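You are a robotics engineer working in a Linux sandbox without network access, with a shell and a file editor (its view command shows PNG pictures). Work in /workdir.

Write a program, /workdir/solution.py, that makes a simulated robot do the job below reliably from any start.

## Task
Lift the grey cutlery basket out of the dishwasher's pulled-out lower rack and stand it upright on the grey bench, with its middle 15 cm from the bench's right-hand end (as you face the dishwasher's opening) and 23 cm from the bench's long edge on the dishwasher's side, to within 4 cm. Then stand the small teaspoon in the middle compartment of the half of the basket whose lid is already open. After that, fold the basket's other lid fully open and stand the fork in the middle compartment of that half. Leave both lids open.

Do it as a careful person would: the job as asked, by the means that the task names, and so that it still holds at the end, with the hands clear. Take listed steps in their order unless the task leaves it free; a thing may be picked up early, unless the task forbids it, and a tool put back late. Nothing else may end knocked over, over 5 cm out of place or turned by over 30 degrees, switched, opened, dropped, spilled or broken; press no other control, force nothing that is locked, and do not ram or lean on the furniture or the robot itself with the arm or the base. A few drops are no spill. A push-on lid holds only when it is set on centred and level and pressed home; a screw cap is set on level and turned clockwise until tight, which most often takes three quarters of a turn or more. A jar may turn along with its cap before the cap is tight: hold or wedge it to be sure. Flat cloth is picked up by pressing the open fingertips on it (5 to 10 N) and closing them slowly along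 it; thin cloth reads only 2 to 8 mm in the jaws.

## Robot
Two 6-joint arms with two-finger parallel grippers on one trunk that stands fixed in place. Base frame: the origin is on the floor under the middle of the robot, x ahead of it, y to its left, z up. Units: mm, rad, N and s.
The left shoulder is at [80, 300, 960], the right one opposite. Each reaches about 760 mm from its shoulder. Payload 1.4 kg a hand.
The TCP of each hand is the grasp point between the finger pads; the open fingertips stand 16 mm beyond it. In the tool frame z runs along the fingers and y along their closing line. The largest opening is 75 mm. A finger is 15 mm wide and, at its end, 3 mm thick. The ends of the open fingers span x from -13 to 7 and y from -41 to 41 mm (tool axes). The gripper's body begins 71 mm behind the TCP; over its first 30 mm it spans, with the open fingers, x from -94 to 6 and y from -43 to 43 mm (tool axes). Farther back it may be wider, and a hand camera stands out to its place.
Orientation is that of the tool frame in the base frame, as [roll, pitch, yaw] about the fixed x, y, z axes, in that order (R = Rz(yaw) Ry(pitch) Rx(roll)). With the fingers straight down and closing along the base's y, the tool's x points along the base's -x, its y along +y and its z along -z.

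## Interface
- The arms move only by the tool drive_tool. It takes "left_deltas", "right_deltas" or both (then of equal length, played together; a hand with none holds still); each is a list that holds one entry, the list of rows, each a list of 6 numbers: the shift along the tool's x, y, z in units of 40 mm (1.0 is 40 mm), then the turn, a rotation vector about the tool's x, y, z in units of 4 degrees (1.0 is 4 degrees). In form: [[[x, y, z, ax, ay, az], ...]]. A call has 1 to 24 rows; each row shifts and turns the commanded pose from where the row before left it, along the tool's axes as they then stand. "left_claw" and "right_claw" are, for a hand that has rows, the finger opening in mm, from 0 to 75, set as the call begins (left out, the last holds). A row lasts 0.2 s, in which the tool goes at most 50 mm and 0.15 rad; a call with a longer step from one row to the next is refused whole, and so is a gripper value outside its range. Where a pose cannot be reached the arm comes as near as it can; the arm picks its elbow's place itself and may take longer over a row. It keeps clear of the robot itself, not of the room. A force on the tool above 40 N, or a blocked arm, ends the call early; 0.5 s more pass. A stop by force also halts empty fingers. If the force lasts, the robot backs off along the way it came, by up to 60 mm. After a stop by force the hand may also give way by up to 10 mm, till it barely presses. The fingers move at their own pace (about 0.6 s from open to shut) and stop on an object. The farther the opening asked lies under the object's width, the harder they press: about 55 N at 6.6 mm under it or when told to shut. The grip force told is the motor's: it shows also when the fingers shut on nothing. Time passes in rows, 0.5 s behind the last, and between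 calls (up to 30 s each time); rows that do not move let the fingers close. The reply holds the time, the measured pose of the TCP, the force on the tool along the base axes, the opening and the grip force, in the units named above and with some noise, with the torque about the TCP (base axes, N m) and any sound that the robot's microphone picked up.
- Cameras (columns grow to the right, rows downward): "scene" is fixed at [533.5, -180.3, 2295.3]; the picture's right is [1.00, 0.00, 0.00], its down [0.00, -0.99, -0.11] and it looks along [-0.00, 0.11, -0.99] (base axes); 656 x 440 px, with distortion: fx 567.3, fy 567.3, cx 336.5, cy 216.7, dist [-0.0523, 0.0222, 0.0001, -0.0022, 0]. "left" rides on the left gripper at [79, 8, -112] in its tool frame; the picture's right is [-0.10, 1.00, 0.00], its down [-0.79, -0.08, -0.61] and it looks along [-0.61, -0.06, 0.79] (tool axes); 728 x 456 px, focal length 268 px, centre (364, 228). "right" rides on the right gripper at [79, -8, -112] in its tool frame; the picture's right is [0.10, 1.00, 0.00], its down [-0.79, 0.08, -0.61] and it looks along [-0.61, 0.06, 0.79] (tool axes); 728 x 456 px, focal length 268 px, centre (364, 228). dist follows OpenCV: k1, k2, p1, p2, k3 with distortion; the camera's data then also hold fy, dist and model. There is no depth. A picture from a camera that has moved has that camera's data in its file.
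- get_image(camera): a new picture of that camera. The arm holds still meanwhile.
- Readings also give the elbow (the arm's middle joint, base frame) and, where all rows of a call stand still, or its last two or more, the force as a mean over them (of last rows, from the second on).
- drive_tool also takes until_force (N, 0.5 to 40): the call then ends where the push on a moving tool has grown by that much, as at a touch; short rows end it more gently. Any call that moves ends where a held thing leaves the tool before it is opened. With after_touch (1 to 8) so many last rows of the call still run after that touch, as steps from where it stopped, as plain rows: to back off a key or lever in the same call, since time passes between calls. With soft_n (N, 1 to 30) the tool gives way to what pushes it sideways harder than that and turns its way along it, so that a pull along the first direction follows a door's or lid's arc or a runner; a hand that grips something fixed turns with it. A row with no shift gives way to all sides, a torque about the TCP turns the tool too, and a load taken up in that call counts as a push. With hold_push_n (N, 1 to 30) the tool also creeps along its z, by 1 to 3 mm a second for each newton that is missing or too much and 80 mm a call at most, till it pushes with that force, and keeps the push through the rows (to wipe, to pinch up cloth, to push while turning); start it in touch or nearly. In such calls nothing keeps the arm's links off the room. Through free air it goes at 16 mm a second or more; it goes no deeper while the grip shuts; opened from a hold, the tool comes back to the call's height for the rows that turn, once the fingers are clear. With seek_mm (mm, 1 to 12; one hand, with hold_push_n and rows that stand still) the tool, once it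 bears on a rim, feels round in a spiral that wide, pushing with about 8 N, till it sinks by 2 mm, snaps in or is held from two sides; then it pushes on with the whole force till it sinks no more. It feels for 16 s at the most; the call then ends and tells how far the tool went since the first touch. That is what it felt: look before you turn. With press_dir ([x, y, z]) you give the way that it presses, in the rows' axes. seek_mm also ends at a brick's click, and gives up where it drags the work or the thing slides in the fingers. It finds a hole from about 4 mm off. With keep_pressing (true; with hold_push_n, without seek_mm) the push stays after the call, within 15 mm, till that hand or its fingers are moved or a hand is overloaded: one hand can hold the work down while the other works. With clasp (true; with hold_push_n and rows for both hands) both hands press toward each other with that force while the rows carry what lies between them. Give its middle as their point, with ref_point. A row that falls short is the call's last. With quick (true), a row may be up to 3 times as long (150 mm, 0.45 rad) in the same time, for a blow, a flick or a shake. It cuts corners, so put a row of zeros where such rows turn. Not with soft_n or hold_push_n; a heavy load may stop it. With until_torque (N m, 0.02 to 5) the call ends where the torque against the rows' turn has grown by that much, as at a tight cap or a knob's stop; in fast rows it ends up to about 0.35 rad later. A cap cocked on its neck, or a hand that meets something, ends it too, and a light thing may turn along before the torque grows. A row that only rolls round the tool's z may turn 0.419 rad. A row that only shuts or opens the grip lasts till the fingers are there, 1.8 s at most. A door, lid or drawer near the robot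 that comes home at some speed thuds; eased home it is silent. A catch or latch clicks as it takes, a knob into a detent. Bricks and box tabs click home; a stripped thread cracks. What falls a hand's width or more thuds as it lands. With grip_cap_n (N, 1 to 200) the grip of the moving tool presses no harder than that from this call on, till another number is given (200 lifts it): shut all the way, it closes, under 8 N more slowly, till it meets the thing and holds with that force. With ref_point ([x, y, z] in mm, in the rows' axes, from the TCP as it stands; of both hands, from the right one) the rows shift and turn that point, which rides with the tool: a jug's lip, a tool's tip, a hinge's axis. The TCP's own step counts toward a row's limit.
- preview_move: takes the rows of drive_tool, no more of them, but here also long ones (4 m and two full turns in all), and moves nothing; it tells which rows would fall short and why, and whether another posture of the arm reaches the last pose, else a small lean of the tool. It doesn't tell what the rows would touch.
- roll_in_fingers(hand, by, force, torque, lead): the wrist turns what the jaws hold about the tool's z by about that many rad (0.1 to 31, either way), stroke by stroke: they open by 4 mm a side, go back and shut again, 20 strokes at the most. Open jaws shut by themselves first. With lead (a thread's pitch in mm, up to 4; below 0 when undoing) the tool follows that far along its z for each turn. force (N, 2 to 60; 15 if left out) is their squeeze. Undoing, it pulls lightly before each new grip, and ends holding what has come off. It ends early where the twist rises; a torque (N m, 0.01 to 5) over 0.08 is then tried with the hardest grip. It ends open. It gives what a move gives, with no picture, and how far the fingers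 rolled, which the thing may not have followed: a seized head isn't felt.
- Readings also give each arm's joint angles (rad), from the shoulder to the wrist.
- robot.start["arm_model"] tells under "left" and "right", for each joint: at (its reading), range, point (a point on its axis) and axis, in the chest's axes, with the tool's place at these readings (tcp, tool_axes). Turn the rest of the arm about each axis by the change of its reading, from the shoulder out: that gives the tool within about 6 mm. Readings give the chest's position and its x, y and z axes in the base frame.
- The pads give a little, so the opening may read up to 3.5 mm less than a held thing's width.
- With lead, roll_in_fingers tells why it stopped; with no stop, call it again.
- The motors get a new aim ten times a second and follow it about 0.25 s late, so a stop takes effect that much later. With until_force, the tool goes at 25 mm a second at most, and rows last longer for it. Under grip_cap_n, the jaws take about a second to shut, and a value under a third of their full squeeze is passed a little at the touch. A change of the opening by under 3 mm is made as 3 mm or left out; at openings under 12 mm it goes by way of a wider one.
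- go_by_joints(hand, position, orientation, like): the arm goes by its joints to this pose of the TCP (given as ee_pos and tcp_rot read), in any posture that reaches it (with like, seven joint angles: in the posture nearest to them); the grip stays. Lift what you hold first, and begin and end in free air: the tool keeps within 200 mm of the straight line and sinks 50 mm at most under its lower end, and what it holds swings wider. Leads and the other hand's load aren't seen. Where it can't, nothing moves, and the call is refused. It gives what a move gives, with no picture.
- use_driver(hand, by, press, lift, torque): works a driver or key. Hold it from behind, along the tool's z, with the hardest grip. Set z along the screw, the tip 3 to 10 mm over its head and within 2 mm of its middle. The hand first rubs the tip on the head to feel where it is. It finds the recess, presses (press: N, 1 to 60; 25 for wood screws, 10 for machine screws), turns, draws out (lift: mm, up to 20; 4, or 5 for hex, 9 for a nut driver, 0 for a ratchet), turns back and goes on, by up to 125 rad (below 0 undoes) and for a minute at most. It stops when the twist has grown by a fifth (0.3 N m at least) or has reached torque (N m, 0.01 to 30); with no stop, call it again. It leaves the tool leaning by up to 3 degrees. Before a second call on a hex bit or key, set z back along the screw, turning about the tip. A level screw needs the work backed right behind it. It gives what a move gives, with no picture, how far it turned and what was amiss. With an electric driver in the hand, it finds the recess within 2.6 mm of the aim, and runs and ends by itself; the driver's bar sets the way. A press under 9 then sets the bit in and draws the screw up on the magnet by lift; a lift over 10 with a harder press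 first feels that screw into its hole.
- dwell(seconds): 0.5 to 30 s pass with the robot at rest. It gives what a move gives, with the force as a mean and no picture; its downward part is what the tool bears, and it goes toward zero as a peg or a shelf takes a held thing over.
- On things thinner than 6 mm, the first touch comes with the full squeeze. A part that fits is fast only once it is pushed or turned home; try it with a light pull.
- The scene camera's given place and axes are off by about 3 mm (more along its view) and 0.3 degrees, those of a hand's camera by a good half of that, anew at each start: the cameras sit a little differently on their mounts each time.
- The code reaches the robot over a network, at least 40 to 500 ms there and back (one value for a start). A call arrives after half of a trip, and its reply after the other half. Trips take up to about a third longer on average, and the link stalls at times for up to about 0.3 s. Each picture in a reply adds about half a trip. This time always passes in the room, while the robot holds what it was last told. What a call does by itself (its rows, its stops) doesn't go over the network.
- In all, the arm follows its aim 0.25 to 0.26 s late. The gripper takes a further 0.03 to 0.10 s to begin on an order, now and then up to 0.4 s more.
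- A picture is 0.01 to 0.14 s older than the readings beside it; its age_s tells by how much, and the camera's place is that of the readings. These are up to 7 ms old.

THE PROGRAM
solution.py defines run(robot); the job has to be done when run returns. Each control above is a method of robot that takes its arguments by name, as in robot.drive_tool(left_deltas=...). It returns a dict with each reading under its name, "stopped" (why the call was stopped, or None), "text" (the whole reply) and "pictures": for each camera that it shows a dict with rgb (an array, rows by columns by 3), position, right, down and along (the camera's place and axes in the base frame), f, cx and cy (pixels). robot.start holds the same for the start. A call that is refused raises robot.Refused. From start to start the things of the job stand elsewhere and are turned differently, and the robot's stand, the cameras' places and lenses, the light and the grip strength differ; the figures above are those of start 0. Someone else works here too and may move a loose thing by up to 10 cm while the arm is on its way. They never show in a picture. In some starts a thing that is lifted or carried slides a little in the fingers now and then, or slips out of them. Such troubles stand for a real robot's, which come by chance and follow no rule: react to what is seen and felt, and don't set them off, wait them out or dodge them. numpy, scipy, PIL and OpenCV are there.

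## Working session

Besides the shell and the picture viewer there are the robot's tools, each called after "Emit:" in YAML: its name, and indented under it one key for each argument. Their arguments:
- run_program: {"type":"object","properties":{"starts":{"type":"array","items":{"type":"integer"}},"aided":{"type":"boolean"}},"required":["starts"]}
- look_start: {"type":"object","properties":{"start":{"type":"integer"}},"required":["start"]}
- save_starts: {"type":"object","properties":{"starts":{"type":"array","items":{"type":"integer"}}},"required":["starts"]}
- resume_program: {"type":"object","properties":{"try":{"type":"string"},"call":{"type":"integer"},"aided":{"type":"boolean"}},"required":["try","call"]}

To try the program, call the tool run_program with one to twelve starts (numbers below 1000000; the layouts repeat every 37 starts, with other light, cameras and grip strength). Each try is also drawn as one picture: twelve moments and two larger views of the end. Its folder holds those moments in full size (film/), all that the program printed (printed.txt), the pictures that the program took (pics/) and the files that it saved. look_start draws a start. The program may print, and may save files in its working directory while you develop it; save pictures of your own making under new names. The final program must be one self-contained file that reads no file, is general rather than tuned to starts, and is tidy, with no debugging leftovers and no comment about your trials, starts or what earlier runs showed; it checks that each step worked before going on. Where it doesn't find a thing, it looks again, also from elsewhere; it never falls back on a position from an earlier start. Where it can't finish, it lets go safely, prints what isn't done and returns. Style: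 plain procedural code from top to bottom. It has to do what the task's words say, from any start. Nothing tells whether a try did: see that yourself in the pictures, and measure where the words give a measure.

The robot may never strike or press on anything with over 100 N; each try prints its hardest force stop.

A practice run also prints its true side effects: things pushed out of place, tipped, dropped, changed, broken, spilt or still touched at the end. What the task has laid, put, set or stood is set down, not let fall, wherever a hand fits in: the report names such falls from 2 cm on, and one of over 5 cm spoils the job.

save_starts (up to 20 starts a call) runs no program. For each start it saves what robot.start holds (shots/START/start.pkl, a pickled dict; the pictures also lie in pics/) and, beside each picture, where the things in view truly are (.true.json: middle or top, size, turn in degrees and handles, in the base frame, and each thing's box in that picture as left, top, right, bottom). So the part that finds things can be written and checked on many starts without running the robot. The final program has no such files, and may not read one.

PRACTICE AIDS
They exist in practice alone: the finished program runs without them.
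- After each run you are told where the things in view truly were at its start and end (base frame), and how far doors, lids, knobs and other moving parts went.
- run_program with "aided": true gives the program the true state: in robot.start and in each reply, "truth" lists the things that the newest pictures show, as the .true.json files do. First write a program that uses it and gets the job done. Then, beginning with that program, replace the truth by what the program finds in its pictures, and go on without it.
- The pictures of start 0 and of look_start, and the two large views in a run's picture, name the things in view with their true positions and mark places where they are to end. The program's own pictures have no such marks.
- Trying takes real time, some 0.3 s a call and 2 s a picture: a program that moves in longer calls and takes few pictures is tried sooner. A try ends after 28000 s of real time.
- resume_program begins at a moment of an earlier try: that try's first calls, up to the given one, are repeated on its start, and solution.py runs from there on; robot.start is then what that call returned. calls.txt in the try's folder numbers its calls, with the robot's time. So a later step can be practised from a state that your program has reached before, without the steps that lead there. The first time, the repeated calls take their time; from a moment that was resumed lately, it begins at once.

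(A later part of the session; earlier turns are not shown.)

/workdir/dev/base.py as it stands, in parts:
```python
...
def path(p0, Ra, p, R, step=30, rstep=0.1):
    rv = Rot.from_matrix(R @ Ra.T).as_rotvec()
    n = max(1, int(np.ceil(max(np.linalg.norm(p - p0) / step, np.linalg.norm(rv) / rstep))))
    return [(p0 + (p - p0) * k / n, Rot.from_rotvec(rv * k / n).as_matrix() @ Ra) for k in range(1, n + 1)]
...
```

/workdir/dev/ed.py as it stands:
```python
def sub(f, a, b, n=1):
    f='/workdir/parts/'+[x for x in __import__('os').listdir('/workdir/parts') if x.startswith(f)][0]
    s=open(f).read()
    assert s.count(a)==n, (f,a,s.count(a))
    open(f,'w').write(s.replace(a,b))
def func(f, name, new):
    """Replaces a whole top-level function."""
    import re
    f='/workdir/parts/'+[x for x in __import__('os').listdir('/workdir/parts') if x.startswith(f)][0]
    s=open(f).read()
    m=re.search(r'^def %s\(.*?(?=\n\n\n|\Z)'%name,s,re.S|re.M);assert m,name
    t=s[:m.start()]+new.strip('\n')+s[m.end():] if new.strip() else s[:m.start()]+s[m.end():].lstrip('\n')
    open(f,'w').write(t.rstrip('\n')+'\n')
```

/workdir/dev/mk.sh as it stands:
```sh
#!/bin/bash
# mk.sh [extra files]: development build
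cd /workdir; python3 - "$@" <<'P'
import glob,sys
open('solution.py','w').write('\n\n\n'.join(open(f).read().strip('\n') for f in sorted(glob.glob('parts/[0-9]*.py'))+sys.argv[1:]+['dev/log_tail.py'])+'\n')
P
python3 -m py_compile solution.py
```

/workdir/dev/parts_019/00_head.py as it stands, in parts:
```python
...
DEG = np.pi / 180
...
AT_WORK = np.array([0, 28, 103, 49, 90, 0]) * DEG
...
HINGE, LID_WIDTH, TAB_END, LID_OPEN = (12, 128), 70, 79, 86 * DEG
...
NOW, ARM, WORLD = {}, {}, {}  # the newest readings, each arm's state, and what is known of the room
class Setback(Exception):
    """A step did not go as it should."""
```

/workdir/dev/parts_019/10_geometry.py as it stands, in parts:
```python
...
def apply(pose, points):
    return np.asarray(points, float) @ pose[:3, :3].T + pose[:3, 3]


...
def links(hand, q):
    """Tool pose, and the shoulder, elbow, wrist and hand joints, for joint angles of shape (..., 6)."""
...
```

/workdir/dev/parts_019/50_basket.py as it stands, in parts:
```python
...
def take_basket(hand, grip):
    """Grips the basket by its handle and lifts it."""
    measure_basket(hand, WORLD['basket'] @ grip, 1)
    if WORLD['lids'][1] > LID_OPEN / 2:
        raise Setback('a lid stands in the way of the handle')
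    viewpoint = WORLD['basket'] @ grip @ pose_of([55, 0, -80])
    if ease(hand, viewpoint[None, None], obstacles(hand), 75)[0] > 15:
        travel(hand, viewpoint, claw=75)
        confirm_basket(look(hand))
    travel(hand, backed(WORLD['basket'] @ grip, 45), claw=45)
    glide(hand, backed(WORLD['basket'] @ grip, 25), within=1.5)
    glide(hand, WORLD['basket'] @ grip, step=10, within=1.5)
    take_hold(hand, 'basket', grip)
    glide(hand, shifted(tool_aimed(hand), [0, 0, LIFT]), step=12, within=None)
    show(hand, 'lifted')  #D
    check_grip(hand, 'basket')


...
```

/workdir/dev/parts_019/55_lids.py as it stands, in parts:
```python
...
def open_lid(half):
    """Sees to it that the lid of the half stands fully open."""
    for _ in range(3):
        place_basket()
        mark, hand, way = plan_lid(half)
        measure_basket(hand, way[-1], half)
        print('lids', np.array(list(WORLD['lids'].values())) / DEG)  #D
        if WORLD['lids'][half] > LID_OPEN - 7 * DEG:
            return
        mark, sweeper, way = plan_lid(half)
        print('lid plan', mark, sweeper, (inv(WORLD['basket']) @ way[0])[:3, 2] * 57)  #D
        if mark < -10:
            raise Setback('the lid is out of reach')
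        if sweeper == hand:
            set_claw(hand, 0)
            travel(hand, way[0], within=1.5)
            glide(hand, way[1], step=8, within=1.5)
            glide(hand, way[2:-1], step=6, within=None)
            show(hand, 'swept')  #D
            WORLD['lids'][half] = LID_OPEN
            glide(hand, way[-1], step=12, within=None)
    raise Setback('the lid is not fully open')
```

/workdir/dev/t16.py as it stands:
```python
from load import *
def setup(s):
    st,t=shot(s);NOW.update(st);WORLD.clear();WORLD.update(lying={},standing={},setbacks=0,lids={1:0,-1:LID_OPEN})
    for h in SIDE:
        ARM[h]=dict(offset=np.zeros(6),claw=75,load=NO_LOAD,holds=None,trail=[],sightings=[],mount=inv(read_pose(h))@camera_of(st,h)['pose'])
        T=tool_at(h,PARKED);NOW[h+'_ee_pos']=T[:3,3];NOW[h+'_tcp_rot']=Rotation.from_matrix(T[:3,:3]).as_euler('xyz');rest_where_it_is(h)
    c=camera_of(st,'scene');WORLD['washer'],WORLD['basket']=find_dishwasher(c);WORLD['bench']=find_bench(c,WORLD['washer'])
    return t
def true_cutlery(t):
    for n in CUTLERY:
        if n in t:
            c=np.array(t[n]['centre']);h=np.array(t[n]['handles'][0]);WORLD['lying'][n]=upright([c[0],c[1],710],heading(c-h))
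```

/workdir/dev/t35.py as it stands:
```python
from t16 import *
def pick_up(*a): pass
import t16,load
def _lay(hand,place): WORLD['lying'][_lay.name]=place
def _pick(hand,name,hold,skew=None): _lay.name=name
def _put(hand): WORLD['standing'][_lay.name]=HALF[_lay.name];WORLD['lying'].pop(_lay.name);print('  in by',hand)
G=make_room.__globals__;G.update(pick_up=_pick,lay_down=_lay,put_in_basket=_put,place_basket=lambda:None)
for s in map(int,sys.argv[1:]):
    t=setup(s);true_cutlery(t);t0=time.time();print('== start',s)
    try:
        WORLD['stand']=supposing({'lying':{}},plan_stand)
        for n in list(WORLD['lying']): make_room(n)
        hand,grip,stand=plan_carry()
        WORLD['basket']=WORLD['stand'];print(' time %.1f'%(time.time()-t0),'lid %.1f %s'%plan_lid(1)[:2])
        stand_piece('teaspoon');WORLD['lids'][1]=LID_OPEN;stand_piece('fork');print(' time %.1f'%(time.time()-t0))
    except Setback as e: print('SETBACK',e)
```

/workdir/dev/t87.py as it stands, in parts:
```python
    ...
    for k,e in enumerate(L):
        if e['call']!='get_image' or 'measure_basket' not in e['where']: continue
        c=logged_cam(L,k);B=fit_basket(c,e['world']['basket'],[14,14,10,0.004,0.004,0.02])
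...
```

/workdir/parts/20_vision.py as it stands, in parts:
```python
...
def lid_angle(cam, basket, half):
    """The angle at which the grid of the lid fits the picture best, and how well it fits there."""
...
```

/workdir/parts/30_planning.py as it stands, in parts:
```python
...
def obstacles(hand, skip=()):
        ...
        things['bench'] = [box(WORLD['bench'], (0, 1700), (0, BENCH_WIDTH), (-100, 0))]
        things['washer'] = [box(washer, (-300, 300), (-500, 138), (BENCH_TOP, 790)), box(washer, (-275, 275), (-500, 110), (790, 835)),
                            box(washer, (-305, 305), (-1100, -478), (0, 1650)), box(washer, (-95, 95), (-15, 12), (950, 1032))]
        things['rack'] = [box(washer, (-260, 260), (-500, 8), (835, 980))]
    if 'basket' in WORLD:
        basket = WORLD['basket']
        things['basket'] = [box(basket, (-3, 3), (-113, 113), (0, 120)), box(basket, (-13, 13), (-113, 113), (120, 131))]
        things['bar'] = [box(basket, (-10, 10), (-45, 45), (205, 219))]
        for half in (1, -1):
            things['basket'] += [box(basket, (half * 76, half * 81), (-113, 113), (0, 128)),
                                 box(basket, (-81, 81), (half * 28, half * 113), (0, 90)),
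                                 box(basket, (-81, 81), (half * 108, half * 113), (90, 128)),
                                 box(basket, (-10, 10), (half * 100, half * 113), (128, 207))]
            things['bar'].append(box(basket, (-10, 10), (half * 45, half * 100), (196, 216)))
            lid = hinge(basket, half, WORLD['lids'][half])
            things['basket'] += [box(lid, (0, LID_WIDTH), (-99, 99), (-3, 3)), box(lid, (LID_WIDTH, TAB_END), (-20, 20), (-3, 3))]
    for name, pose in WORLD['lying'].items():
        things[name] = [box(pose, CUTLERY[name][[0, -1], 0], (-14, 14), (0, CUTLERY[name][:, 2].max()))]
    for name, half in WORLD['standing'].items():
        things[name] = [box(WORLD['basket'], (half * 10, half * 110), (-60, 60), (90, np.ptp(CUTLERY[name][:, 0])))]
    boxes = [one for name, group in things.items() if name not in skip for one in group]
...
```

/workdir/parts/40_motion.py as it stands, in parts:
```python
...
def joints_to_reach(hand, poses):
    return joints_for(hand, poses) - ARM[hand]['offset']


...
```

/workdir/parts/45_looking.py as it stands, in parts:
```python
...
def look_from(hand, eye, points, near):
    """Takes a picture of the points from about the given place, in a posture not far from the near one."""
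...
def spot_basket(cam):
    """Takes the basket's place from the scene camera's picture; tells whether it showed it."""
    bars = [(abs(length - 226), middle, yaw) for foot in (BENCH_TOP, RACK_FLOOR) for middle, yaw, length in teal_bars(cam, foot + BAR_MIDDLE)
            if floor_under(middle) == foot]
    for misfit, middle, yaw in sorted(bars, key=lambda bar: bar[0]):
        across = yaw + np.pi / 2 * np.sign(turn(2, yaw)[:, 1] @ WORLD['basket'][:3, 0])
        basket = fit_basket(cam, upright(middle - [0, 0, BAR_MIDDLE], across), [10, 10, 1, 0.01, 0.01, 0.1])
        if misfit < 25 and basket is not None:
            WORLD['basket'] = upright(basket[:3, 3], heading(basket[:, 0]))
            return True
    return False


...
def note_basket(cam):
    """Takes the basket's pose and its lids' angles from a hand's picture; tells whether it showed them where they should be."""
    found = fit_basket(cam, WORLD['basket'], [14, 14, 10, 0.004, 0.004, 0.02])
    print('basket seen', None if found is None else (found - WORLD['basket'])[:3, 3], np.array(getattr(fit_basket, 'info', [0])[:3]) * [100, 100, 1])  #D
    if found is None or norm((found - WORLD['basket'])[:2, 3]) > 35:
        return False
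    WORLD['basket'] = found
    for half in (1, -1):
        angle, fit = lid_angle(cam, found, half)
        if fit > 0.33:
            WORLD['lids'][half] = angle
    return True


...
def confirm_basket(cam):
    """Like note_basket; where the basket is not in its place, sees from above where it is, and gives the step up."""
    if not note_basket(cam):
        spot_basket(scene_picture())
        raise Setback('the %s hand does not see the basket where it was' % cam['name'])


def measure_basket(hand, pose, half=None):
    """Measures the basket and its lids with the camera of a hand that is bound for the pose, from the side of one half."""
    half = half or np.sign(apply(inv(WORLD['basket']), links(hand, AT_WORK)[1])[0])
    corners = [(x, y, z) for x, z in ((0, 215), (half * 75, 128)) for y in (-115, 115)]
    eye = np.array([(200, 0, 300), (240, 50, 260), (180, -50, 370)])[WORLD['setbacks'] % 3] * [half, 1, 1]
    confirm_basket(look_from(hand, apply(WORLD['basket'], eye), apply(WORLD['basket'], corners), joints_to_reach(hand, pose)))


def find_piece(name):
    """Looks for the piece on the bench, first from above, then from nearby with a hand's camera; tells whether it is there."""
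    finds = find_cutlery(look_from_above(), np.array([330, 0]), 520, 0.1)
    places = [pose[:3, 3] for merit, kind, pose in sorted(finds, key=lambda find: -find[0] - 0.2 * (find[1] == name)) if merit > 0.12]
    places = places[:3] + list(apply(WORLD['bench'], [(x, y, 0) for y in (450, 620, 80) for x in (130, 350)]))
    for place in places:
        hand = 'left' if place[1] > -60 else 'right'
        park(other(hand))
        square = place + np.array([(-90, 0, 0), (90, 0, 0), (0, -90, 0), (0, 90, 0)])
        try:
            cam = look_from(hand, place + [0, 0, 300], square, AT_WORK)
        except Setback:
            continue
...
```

```bash
cd /workdir; export OMP_NUM_THREADS=1 OPENBLAS_NUM_THREADS=1; python3 - <<'P'
import sys;sys.path.insert(0,'dev')
from ed import *
sub('45','''    """Takes the basket's pose and its lids' angles from a hand's picture; tells whether it showed them where they should be."""''',
'''    """Takes the basket's pose from a hand's picture; tells whether it showed the basket about where it should be."""''')
sub('45','''    for half in (1, -1):
        angle, fit = lid_angle(cam, found, half)
        if fit > 0.33:
            WORLD['lids'][half] = angle
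    return True''','''    return True''')
func('45','measure_basket','''
def measure_basket(hand, pose, half=None):
    """Measures the basket from the side of one half, with the camera of a hand that is bound for the pose; gives the picture."""
    half = half or np.sign(apply(inv(WORLD['basket']), links(hand, AT_WORK)[1])[0])
    corners = [(x, y, z) for x, z in ((0, 215), (half * 75, 128)) for y in (-115, 115)]
    eye = np.array([(200, 0, 300), (240, 50, 260), (180, -50, 370)])[WORLD['setbacks'] % 3] * [half, 1, 1]
    cam = look_from(hand, apply(WORLD['basket'], eye), apply(WORLD['basket'], corners), joints_to_reach(hand, pose))
    confirm_basket(cam)
    return cam


def measure_lid(hand, pose, half):
    """Like measure_basket; notes and gives the angle of that half's lid."""
    angle, fit = lid_angle(measure_basket(hand, pose, half), WORLD['basket'], half)
    print('lid', half, angle / DEG, fit)  #D
    if fit < 0.3:
        raise Setback('the lid is not to be seen clearly')
    WORLD['lids'][half] = min(angle, LID_OPEN)
    return angle
''')
sub('45','''    angle, fit = lid_angle(measure_basket(hand, pose, half), WORLD['basket'], half)
''','''    cam = measure_basket(hand, pose, half)
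    angle, fit = lid_angle(cam, WORLD['basket'], half)
''')
sub('50','''    measure_basket(hand, WORLD['basket'] @ grip, 1)
    if WORLD['lids'][1] > LID_OPEN / 2:''','''    if measure_lid(hand, WORLD['basket'] @ grip, 1) > LID_OPEN / 2:''')
sub('55','''        measure_basket(hand, way[-1], half)
        print('lids', np.array(list(WORLD['lids'].values())) / DEG)  #D
        if WORLD['lids'][half] > LID_OPEN - 7 * DEG:''','''        if measure_lid(hand, way[-1], half) > LID_OPEN - 7 * DEG:''')
P
dev/mk.sh; python3 dev/t35.py 23
```

```text
== start 23
stand [ 259.7 -282.4  710. ] 10.100000000000009 worth -2.954254150390625 -1.4425805705718602 4
room for teaspoon 36.0 36.0
room for fork 36.0 36.0
carry right [-43.7 -36.6   0. ] -1.0 8.0 [ 350.  -226.8  710. ] 114.9 17.25703243411342
 time 1.8 lid 2.1 left
teaspoon options -0l74/-48 -1r56/-48 [-205.2 -205.2]
relay teaspoon 36.0 right [491.7 -85.7 710. ] 104.9 [-0.4  0.  -0.9] 0.0
teaspoon options -0l74/-48 -1r56/-48 [-205.2   30. ]
  in by right
fork options 12l56/-56 10l64/-56 [-205.2 -205.2]
relay fork 36.0 left [417.6   9.9 710. ] -125.10000000000001 [-0.1  0.  -1. ] 0.0
fork options 12l56/-56 10l64/-56 [30. 30.]
  in by left
 time 11.8
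```

Emit:
look_start:
  start: 22

```text
t: 0.0
left_ee_pos: [398.2, 298.7, 885.0]
left_tcp_rot: [3.141, 0.007, 3.135]
left_force: [-1.0, -0.7, 0.2]
left_wrist_torque: [0.02, -0.01, -0.02]
left_opening: 75.0
left_gripper_force: 0.0
left_joint angles: [0.003, 0.466, 0.0, 1.627, 1.042, 1.571, -0.003]
left_elbow: [199.0, 299.0, 1195.9]
right_ee_pos: [158.9, -539.3, 983.8]
right_tcp_rot: [3.138, -0.009, -3.134]
right_force: [1.0, 0.2, 1.2]
right_wrist_torque: [0.07, 0.05, 0.06]
right_opening: 75.0
right_gripper_force: 0.1
right_joint angles: [-1.028, 0.03, 0.0, 1.782, 1.337, 1.576, -1.035]
right_elbow: [74.0, -324.0, 1223.9]
chest position: [0.0, 0.0, 960.0]
chest axes: [[1.0, 0.0, 0.0], [0.0, 1.0, 0.0], [0.0, 0.0, 1.0]]
pictures: runs/022_start22/pics/000_scene.png, runs/022_start22/pics/000_right.png, runs/022_start22/pics/000_left.png
```

View /workdir/runs/022_start22/pics/000_scene.png

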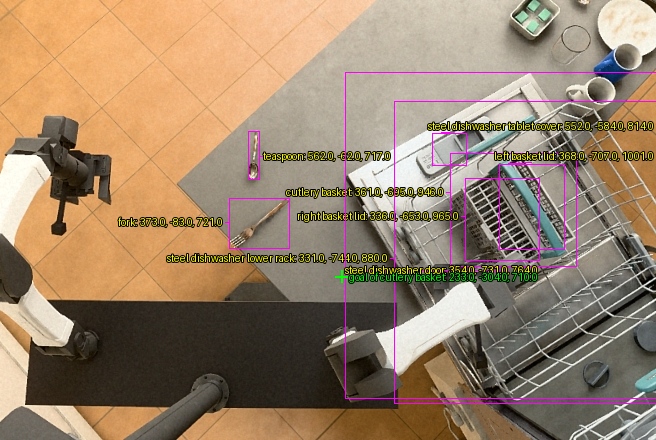

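Emit:
run_program:
  starts: [22,23]
  aided: true

```text
start 22: the program ran to its end; ended at 228 s after 111 calls; force stops 0; side effects: fork on the floor; picture: runs/023_start22/film.png
truly, at the start (base frame, mm): cutlery basket middle [361.0, -695.0, 946.0], turned 120.0 degrees; loading bench top [803.0, -682.0, 710.0], turned 135.0 degrees; teaspoon middle [562.0, -62.0, 717.0], turned 178.0 degrees; right basket lid middle [336.0, -653.0, 965.0], turned to -0.0 degrees (shut 0.0, open 86.0); fork middle [373.0, -83.0, 721.0], turned 131.0 degrees; left basket lid middle [368.0, -707.0, 1001.0], turned to 86.0 degrees (shut 0.0, open 86.0); steel dishwasher lower rack middle [331.0, -744.0, 880.0], slid to 525.0 (shut 0.0, open 525.0); steel dishwasher door middle [354.0, -731.0, 764.0], turned to 90.0 degrees (shut 0.0, open 90.0); steel dishwasher tablet cover middle [552.0, -584.0, 814.0], slid to 66.0 (shut 0.0, open 66.0)
truly, at the end (base frame, mm): cutlery basket middle [264.0, -217.0, 819.0], turned -8.0 degrees; loading bench top [803.0, -682.0, 710.0], turned 135.0 degrees; teaspoon middle [562.0, -62.0, 717.0], turned 178.0 degrees; basket middle left well top [225.0, -212.0, 713.0], turned -8.0 degrees; right basket lid middle [312.0, -224.0, 838.0], turned to -0.0 degrees (shut 0.0, open 86.0); fork middle [265.0, 48.0, 40.0], turned -161.0 degrees; left basket lid middle [250.0, -215.0, 874.0], turned to 85.9 degrees (shut 0.0, open 86.0)
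truly, parts that move: right basket lid turns from 0 (shut) to 86 (open) degrees: -0 at the start, -0 to -0 on the way, -0 at the end; left basket lid turns from 0 (shut) to 86 (open) degrees: 86 at the start, 81.3 to 86 on the way, 85.9 at the end; steel dishwasher lower rack slides from 0 (shut) to 525 (open) mm: 525 at the start, 525 to 525 on the way, 525 at the end; steel dishwasher door turns from 0 (shut) to 90 (open) degrees: 90 at the start, 90 to 90 on the way, 90 at the end; steel dishwasher tablet cover slides from 0 (shut) to 66 (open) mm: 66 at the start, 66 to 66 on the way, 66 at the end; front cup shelf turns from 0 (shut) to 95 (open) degrees: -0 at the start, -0 to -0 on the way, -0 at the end; steel dishwasher cover release key slides from 0 (shut) to 2 (open) mm: -0 at the start, -0 to -0 on the way, -0 at the end
ght [-78.5  75.  109. ] [ 0.  0. -1.] room 0.896636962890625
Setback: there is no way to slide the basket to its place
   at call 109 t 222.3 ['place_basket', 'slide_basket', 'plan_slide']
basket off by [30.1 87.3  0.1]
slide 5 5 -2.0811749497361505 left [-60.  110.5 109. ] [ 0.  0. -1.] room 0.896636962890625
slide 4 5 -2.0811749497361505 left [-60.  110.5 109. ] [ 0.  0. -1.] room 0.896636962890625
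slide 3 5 -2.0811749497361505 left [-60.  110.5 109. ] [ 0.  0. -1.] room 0.896636962890625
slide 2 5 -1.85650634765625 right [-78.5  60.  109. ] [ 0.  0. -1.] room 0.896636962890625
slide 1 5 -1.07733154296875 right [-78.5  75.  109. ] [ 0.  0. -1.] room 0.896636962890625
Setback: there is no way to slide the basket to its place
   at call 110 t 222.3 ['place_basket', 'slide_basket', 'plan_slide']
basket off by [30.  86.6  0.1]
slide 5 5 -1.5711419181550696 left [-60.  110.5 109. ] [ 0.  0. -1.] room 0.896636962890625
slide 4 5 -1.5711419181550696 left [-60.  110.5 109. ] [ 0.  0. -1.] room 0.896636962890625
slide 3 5 -1.5711419181550696 left [-60.  110.5 109. ] [ 0.  0. -1.] room 0.896636962890625
slide 2 5 -1.5711419181550696 left [-60.  110.5 109. ] [ 0.  0. -1.] room 0.896636962890625
slide 1 5 -1.2293701171875 right [-78.5  75.  109. ] [ 0.  0. -1.] room 0.896636962890625
Setback: there is no way to slide the basket to its place
   at call 111 t 222.3 ['place_basket', 'slide_basket', 'plan_slide']
Traceback (most recent call last):
  File "solution.py", line 1690, in run
    try: _run(_Spy(robot))
         ~~~~^^^^^^^^^^^^^
  File "solution.py", line 1658, in run
    while steps and attempt(*steps[0][1:]):
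                    ~~~~~~~^^^^^^^^^^^^^^^
  File "solution.py", line 1639, in attempt
    _note(trouble)  #D
    ~~~~~^^^^^^^^^
  File "solution.py", line 1687, in _note
    if not isinstance(trouble, (Setback, WORLD['robot'].Refused)) or _SEEN.count(_SEEN[-1]) >= 5: raise trouble
                                                                                                  ^^^^^^^^^^^^^
  File "solution.py", line 1635, in attempt
    step(*args)
    ~~~~^^^^^^^
  File "solution.py", line 1286, in place_basket
    slide_basket()
    ~~~~~~~~~~~~^^
  File "solution.py", line 1253, in slide_basket
    hand, grip, way = plan_slide()
                      ~~~~~~~~~~^^
  File "solution.py", line 1248, in plan_slide
    raise Setback('there is no way to slide the basket to its place')
<run_path>.Setback: there is no way to slide the basket to its place

start 23: the program ran to its end; ended at 398 s after 219 calls; force stops 5, the hardest at 51 N; side effects: none; picture: runs/023_start23/film.png
truly, at the start (base frame, mm): cutlery basket middle [361.0, -695.0, 946.0], turned 120.0 degrees; loading bench top [803.0, -682.0, 710.0], turned 135.0 degrees; teaspoon middle [547.0, -156.0, 717.0], turned -123.0 degrees; right basket lid middle [336.0, -653.0, 965.0], turned to -0.0 degrees (shut 0.0, open 86.0); fork middle [419.0, 12.0, 721.0], turned 76.0 degrees; left basket lid middle [368.0, -707.0, 1001.0], turned to 86.0 degrees (shut 0.0, open 86.0); steel dishwasher lower rack middle [331.0, -744.0, 880.0], slid to 525.0 (shut 0.0, open 525.0); steel dishwasher door middle [354.0, -731.0, 764.0], turned to 90.0 degrees (shut 0.0, open 90.0); steel dishwasher tablet cover middle [552.0, -584.0, 814.0], slid to 66.0 (shut 0.0, open 66.0)
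truly, at the end (base frame, mm): cutlery basket middle [339.0, -248.0, 819.0], turned 14.0 degrees; loading bench top [803.0, -682.0, 710.0], turned 135.0 degrees; teaspoon middle [475.0, -171.0, 717.0], turned -103.0 degrees; basket middle left well top [301.0, -257.0, 713.0], turned 14.0 degrees; right basket lid middle [386.0, -237.0, 838.0], turned to -0.0 degrees (shut 0.0, open 86.0); fork middle [420.0, 12.0, 721.0], turned 76.0 degrees; left basket lid middle [324.0, -252.0, 874.0], turned to 86.0 degrees (shut 0.0, open 86.0); steel dishwasher tablet cover middle [552.0, -584.0, 814.0], slid to 66.0 (shut 0.0, open 66.0)
truly, parts that move: right basket lid turns from 0 (shut) to 86 (open) degrees: -0 at the start, -0 to -0 on the way, -0 at the end; left basket lid turns from 0 (shut) to 86 (open) degrees: 86 at the start, 85.7 to 86 on the way, 86 at the end; steel dishwasher lower rack slides from 0 (shut) to 525 (open) mm: 525 at the start, 525 to 525 on the way, 525 at the end; steel dishwasher door turns from 0 (shut) to 90 (open) degrees: 90 at the start, 90 to 90 on the way, 90 at the end; steel dishwasher tablet cover slides from 0 (shut) to 66 (open) mm: 66 at the start, 66 to 66 on the way, 66 at the end; steel dishwasher cover release key slides from 0 (shut) to 2 (open) mm: -0 at the start, -0 to -0 on the way, -0 at the end
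.2 -140.6   22. ]
basket seen [ 5.4  1.9 -9.1] [ 70.7 -18.5  11. ]
Setback: the right arm was stopped: stopped in row 1 (right hand): the force on the tool passed its limit at 42 N (the readings are from after the stop); the commanded pose is now the measured one
   at call 197 t 365.1 ['place_basket', 'slide_basket', 'glide', 'settle', 'drive']
basket off by [78.4 49.8 -0. ]
slide 3 3 -0.38750712429115736 right [-78.5 -75.  109. ] [ 0.  0. -1.] room -1.470916748046875
slide 2 3 25.254531860351562 right [-78.5 -30.  109. ] [ 0.  0. -1.] room -1.470916748046875
basket seen [0.7 4.3 4.6] [  66.8 -113.6   24. ]
basket seen [ 1.1  3.2 -8.5] [ 77.1 -22.2  11. ]
212 rim r t 387.7 p [ 256.4 -302.2  834.5] err [7.1 5.2 3.4] [ 1.9 -2.  -0.2] F [-4.6, -5.2, 30.6] open 4.9
Setback: the right arm was stopped: stopped in row 1 (right hand): the force on the tool passed its limit at 42 N (the readings are from after the stop); the commanded pose is now the measured one
   at call 219 t 397.4 ['place_basket', 'slide_basket', 'glide', 'settle', 'drive']
Traceback (most recent call last):
  File "solution.py", line 1690, in run
    try: _run(_Spy(robot))
         ~~~~^^^^^^^^^^^^^
  File "solution.py", line 1658, in run
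    while steps and attempt(*steps[0][1:]):
                    ~~~~~~~^^^^^^^^^^^^^^^
  File "solution.py", line 1639, in attempt
    _note(trouble)  #D
    ~~~~~^^^^^^^^^
  File "solution.py", line 1687, in _note
    if not isinstance(trouble, (Setback, WORLD['robot'].Refused)) or _SEEN.count(_SEEN[-1]) >= 5: raise trouble
                                                                                                  ^^^^^^^^^^^^^
  File "solution.py", line 1635, in attempt
    step(*args)
    ~~~~^^^^^^^
  File "solution.py", line 1286, in place_basket
    slide_basket()
    ~~~~~~~~~~~~^^
  File "solution.py", line 1265, in slide_basket
    glide(hand, way @ grip, step=8, within=3)
    ~~~~~^^^^^^^^^^^^^^^^^^^^^^^^^^^^^^^^^^^^
  File "solution.py", line 794, in glide
    settle(hand, within)
    ~~~~~~^^^^^^^^^^^^^^
  File "solution.py", line 783, in settle
    drive(hand, [arm['aim']])
    ~~~~~^^^^^^^^^^^^^^^^^^^^
  File "solution.py", line 764, in drive
    raise Setback('the %s arm was stopped: %s' % (hand, NOW['stopped'] or 'out of reach'))
<run_path>.Setback: the right arm was stopped: stopped in row 1 (right hand): the force on the tool passed its limit at 42 N (the readings are from after the stop); the commanded pose is now the measured one
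```

```bash
cd /workdir; grep -v '^slide' runs/023_start22/printed.txt | head -60 | cut -c1-190; echo; grep -v '^slide . . -' runs/023_start23/printed.txt | head -70 | cut -c1-190
```

```text
find teaspoon [371.4 -81.8 710. ] {'fork': array([378.4, -79.6])}
find teaspoon [ 374.5 -136.2  710. ] {'teaspoon': array([569.6, -57.2])}
basket off by [ 127.4 -389.8  127.2]
stand [ 263.7 -288.4  710. ] 10.200000000000003 worth -2.954254150390625 0.896636962890625 6
room for fork 36.0 36.0
room for teaspoon 36.0 36.0
carry right [-53.6  19.5   0. ] -1.0 6.0 [ 579.9 -227.4  710. ] -104.79999999999998 21.249881093170988
basket seen [12.2  9.7  0.1] [ 61.7 -16.2  24. ]
lid 1 1.0 0.7800001
26 lifted r t 61.5 p [ 378.2 -681.3 1228.6] err [  6.   -2.1 -22. ] [2.4 3.  0.4] F [-1.9, 1.7, -5.4] open 13.2
30 foot miss [-19.9   1.8 209.9] r t 79.0 p [ 581.  -211.5 1131.8] err [ -0.6  -0.  -22.2] [ 0.5  5.2 -0.3] F [1.5, 0.5, 1.3] open 13.2
held miss [ -4.6 -10.1   0. ] -1.5824623683871666
32 foot miss [-21.3   1.8 190.2] r t 80.9 p [ 584.1 -200.6 1112. ] err [ -1.3   0.1 -23.3] [ 0.4  5.4 -0.4] F [0.9, -0.5, 1.6] open 13.2
33 foot miss [-23.6   1.6 130.9] r t 82.5 p [ 582.1 -200.9 1052.7] err [ -3.3  -0.2 -23.7] [ 0.5  5.4 -0.4] F [0.2, -0.9, 0.7] open 13.2
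held miss [ 0.7  1.2 -0. ] -0.13393176499533357
35 foot miss [-23.6   1.6  77.5] r t 84.9 p [ 580.6 -202.   999.4] err [ -4.1  -0.1 -22.3] [ 0.4  5.2 -0.5] F [2.1, -0.9, -0.6] open 13.2
36 foot miss [-24.3   3.   31.9] r t 86.6 p [ 579.3 -200.8  953.8] err [ -5.4   1.1 -21.5] [ 0.5  5.  -0.4] F [-2.5, -0.5, 1.6] open 13.2
48 touch r t 99.6 p [ 582.2 -199.3  934.1] err [-2.4  2.6  6.8] [-0.1 -1.7  0.5] F [-2.9, -0.2, 2.7] open 13.2
49 righted r t 101.8 p [ 577.7 -217.6  932.5] err [-1.2  6.3 12.4] [-0.1 -2.3  1.4] F [1.6, 1.4, 1.4] open 13.2
51 let go r t 104.8 p [ 577.6 -217.6  932.2] err [-0.1 -0.  -0.3] [-0.  0. -0.] F [0.7, 0.5, 0.6] open 36.2
basket off by [344.4  80.9  -0. ]
basket seen [ 65.3 -22.8   7.9] [ 48.5 -67.7  19. ]
Setback: the right hand does not see the basket where it was
   at call 58 t 120.0 ['place_basket', 'slide_basket', 'measure_basket', 'confirm_basket']
basket off by [434.3  68.6   0.1]
basket seen [10.3 -1.5  4.6] [ 88.2 -68.3  24. ]
basket seen None [ 75.3 -39.4   3. ]
75 rim r t 155.0 p [ 670.1 -157.9  834.7] err [-0.8 -1.7  0.8] [ 0.8  0.  -0.2] F [-6.3, -1.0, 6.1] open 4.7
81 slid r t 170.8 p [ 336.  -189.8  828.2] err [-7.8 -2.1 -5.8] [-0.3  1.9 -0.1] F [1.0, -0.2, -4.1] open 4.7
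basket off by [173.7  62.2  -0.1]
basket seen [ 6.5 -1.9 -4.7] [ 83.  -62.8  22. ]
basket seen [-23.9  -2.8   9.5] [59.8  9.1 10. ]
99 rim r t 202.8 p [ 436.1 -152.9  842.6] err [0.6 0.  2.6] [-0.1 -0.2  0.2] F [-0.9, 0.3, 6.2] open 4.7
102 slid r t 213.1 p [ 197.  -164.5  838.3] err [ 0.6  2.4 -1.5] [ 0.8 -0.2  0.2] F [3.3, 2.8, -0.2] open 4.7
basket off by [30.1 86.8  0.1]
Setback: there is no way to slide the basket to its place
   at call 107 t 222.3 ['place_basket', 'slide_basket', 'plan_slide']
basket off by [30.3 87.3  0.1]
Setback: there is no way to slide the basket to its place
   at call 108 t 222.3 ['place_basket', 'slide_basket', 'plan_slide']
basket off by [30.2 87.   0.1]
Setback: there is no way to slide the basket to its place
   at call 109 t 222.3 ['place_basket', 'slide_basket', 'plan_slide']
basket off by [30.1 87.3  0.1]
Setback: there is no way to slide the basket to its place
   at call 110 t 222.3 ['place_basket', 'slide_basket', 'plan_slide']
basket off by [30.  86.6  0.1]
Setback: there is no way to slide the basket to its place
   at call 111 t 222.3 ['place_basket', 'slide_basket', 'plan_slide']
Traceback (most recent call last):
  File "solution.py", line 1690, in run
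    try: _run(_Spy(robot))
         ~~~~^^^^^^^^^^^^^
  File "solution.py", line 1658, in run
    while steps and attempt(*steps[0][1:]):
                    ~~~~~~~^^^^^^^^^^^^^^^
  File "solution.py", line 1639, in attempt
    _note(trouble)  #D
    ~~~~~^^^^^^^^^
  File "solution.py", line 1687, in _note

find teaspoon [ 542.5 -160.9  710. ] {'teaspoon': array([ 546.7, -145.5])}
find fork [ 543.9 -158.4  710. ] {'teaspoon': array([ 546.9, -147.7])}
find fork [418.    2.7 710. ] {'fork': array([420.4,   6.2])}
basket off by [ 125.4 -382.2  127.2]
stand [ 259.5 -290.4  710. ] 10.200000000000003 worth -2.954254150390625 -1.470916748046875 6
room for teaspoon 36.0 36.0
room for fork 36.0 36.0
carry right [-56.1  -9.9   0. ] 1.0 6.0 [ 551.7 -149.8  710. ] 135.0 22.24113095352967
basket seen [-3.9  2.2  3.6] [ 55.5 -77.2  24. ]
lid 1 3.25 0.7267595
30 lifted r t 81.3 p [ 354.9 -687.6 1226.8] err [  4.5  -0.6 -27.4] [ 4.7  2.7 -0.1] F [-2.3, 3.1, -6.3] open 13.3
33 foot miss [-18.6  -4.5 209.4] r t 93.7 p [ 558.2 -157.1 1131.3] err [ -3.5   4.4 -19.8] [-2.3  4.   1. ] F [0.7, 0.8, -0.7] open 13.0
held miss [  9.4 -17.3  -0. ] 1.3463848264690113
35 foot miss [-19.2  -5.6 189.3] r t 95.4 p [ 550.3 -140.4 1111. ] err [ -2.6   4.  -21.7] [-2.6  4.5  1.2] F [3.8, 1.7, 0.1] open 13.0
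36 foot miss [-17.2  -5.8 134.9] r t 97.0 p [ 550.9 -141.1 1056.7] err [ -2.    3.4 -17.9] [-2.4  4.1  1. ] F [0.9, 1.9, 0.0] open 13.0
held miss [ 0.  -0.4 -0. ] -0.11589622167639071
38 foot miss [-19.3  -7.1  75.5] r t 98.8 p [ 548.6 -142.4  997.4] err [ -4.3   1.6 -18.4] [-2.3  4.1  0.8] F [-1.9, -0.5, 0.6] open 12.7
39 foot miss [-19.   -5.6  30.9] r t 100.1 p [ 548.8 -140.9  952.8] err [ -4.1   3.1 -18.5] [-2.3  4.1  0.8] F [-1.1, 1.1, 1.6] open 12.7
50 touch r t 110.3 p [ 550.9 -141.4  935.7] err [-1.9  2.7  8.4] [ 0.3 -0.8  0. ] F [-0.8, 0.0, 3.2] open 12.7
51 righted r t 112.2 p [ 539.6 -131.8  936. ] err [ 2.8 -3.8 16. ] [ 0.6 -2.  -1.8] F [0.6, -0.5, 5.5] open 12.7
53 let go r t 114.8 p [ 539.2 -131.2  937. ] err [-0.3  0.6  1. ] [-0.4 -0.1  0.1] F [-0.8, -1.2, 1.3] open 35.6
basket off by [337.4 161.3  -0.1]
slide 28 28 1.0919189453125 right [ 78.5  90.  109. ] [-0.  -0.3 -0.9] room -6.11566162109375
slide 27 28 1.0919189453125 right [ 78.5  90.  109. ] [-0.  -0.3 -0.9] room -6.11566162109375
slide 26 28 7.789915084838867 right [-78.5 -15.  109. ] [-0.  -0.5 -0.9] room -6.11566162109375
slide 25 28 13.25662612915039 right [-78.5 -15.  109. ] [-0.  -0.5 -0.9] room -6.11566162109375
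basket seen [1.  6.9 9.4] [ 50.3 -36.5  23. ]
basket seen [-8.5 11.3  7.1] [ 54.8 -22.    9. ]
72 rim r t 149.7 p [ 626.  -182.1  847.9] err [ 1.2 -0.1  0.1] [-0.1 -0.  -0.3] F [2.0, 0.6, 1.7] open 4.7
76 slid r t 167.2 p [ 221.7 -276.2  848.9] err [1.  1.4 1. ] [-0.  -0.3 -0.2] F [0.6, -1.8, 2.1] open 4.7
basket off by [60.  66.9  0.1]
slide 3 3 0.011642932891845703 right [-78.5 -90.  109. ] [-0.  -0.2 -1. ] room -1.470916748046875
slide 2 3 25.07574462890625 right [-78.5 -15.  109. ] [ 0.  0. -1.] room -1.470916748046875
basket seen [-1.4  5.6  6.5] [ 75.4 -99.9  24. ]
basket seen [ 3.6 -3.1 -8.5] [ 78.2 -23.5  12. ]
89 rim r t 190.4 p [ 223.4 -280.5  831.2] err [-2.5  0.2 -2. ] [0.2 0.4 0.1] F [1.9, -0.8, 0.4] open 4.7
92 slid r t 194.7 p [ 249.1 -309.1  833.6] err [-1.1  0.2  0.5] [0.1 0.1 0. ] F [0.2, -0.5, -3.5] open 4.7
basket off by [74.1 52.2 -0.1]
slide 5 5 0.011642932891845703 right [-78.5 -90.  109. ] [-0.  -0.2 -1. ] room -1.470916748046875
slide 4 5 25.256980895996094 right [-78.5 -60.  109. ] [-0.  -0.2 -1. ] room -1.470916748046875
basket seen [-7.   2.4  3.4] [  66.8 -209.7   24. ]
basket seen [ 30.2   0.7 -18.7] [ 43.5 -30.2  13. ]
Setback: the right arm was stopped: stopped in row 1 (right hand): the force on the tool passed its limit at 47 N (the readings are from after the stop); the commanded pose is now the measur
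   at call 107 t 221.1 ['place_basket', 'slide_basket', 'glide', 'settle', 'drive']
basket off by [79.8 53.5 -0.1]
slide 5 5 0.011642932891845703 right [-78.5 -90.  109. ] [-0.  -0.2 -1. ] room -1.470916748046875
slide 4 5 20.980606079101562 right [-78.5 -60.  109. ] [-0.  -0.2 -1. ] room -1.470916748046875
basket seen [-5.   0.8  4.3] [  74.4 -180.3   24. ]
basket seen [ 28.    4.2 -20.7] [ 47.5 -34.5  14. ]
Setback: the right arm was stopped: stopped in row 1 (right hand): the force on the tool passed its limit at 51 N (the readings are from after the stop); the commanded pose is now the measur
   at call 123 t 243.8 ['place_basket', 'slide_basket', 'glide', 'settle', 'drive']
basket off by [86.6 56.3 -0.1]
slide 6 6 1.092041015625 left [ 78.5  90.  109. ] [-0.  -0.3 -0.9] room -1.470916748046875
slide 5 6 25.681396484375 right [-78.5 -75.  109. ] [-0.  -0.3 -0.9] room -1.470916748046875
basket seen [0.4 0.1 1.2] [  85.9 -106.4   24. ]
Setback: the right arm has not come where it was sent
   at call 129 t 257.5 ['place_basket', 'slide_basket', 'travel']
basket off by [86.5 56.4 -0.1]
slide 6 6 1.092041015625 left [ 78.5  90.  109. ] [-0.  -0.3 -0.9] room -1.470916748046875
slide 5 6 25.681427001953125 right [-78.5 -75.  109. ] [-0.  -0.3 -0.9] room -1.470916748046875
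basket seen [0.5 0.5 3.5] [  71.4 -143.3   24. ]
basket seen [ 51.9  -8.7 -21. ] [ 85.8 -50.8  15. ]
143 rim r t 279.0 p [ 293.9 -355.3  836. ] err [-0.7 -0.1 -0.4] [-0.2  0.2 -0.2] F [0.3, -1.4, 1.6] open 4.7
145 slid r t 283.7 p [ 232.1 -347.5  837.3] err [ 2.4 -0.1  0.8] [ 0.1 -0.5  0. ] F [1.6, 0.9, 0.7] open 4.7
basket off by [57.7 49.5  0.1]
slide 2 3 25.254562377929688 right [-78.5 -45.  109. ] [ 0.  0. -1.] room -1.470916748046875
basket seen [ 9.  11.3 -1.7] [ 59.5 -94.4  21. ]
basket seen [23.2 48.8 -9.3] [ 45.3 -26.4  10. ]
Setback: the right arm was stopped: stopped in row 1 (right hand): the force on the tool passed its limit at 48 N (the readings are from after the stop); the commanded pose is now the measur
   at call 159 t 304.8 ['place_basket', 'slide_basket', 'glide', 'settle', 'drive']
```

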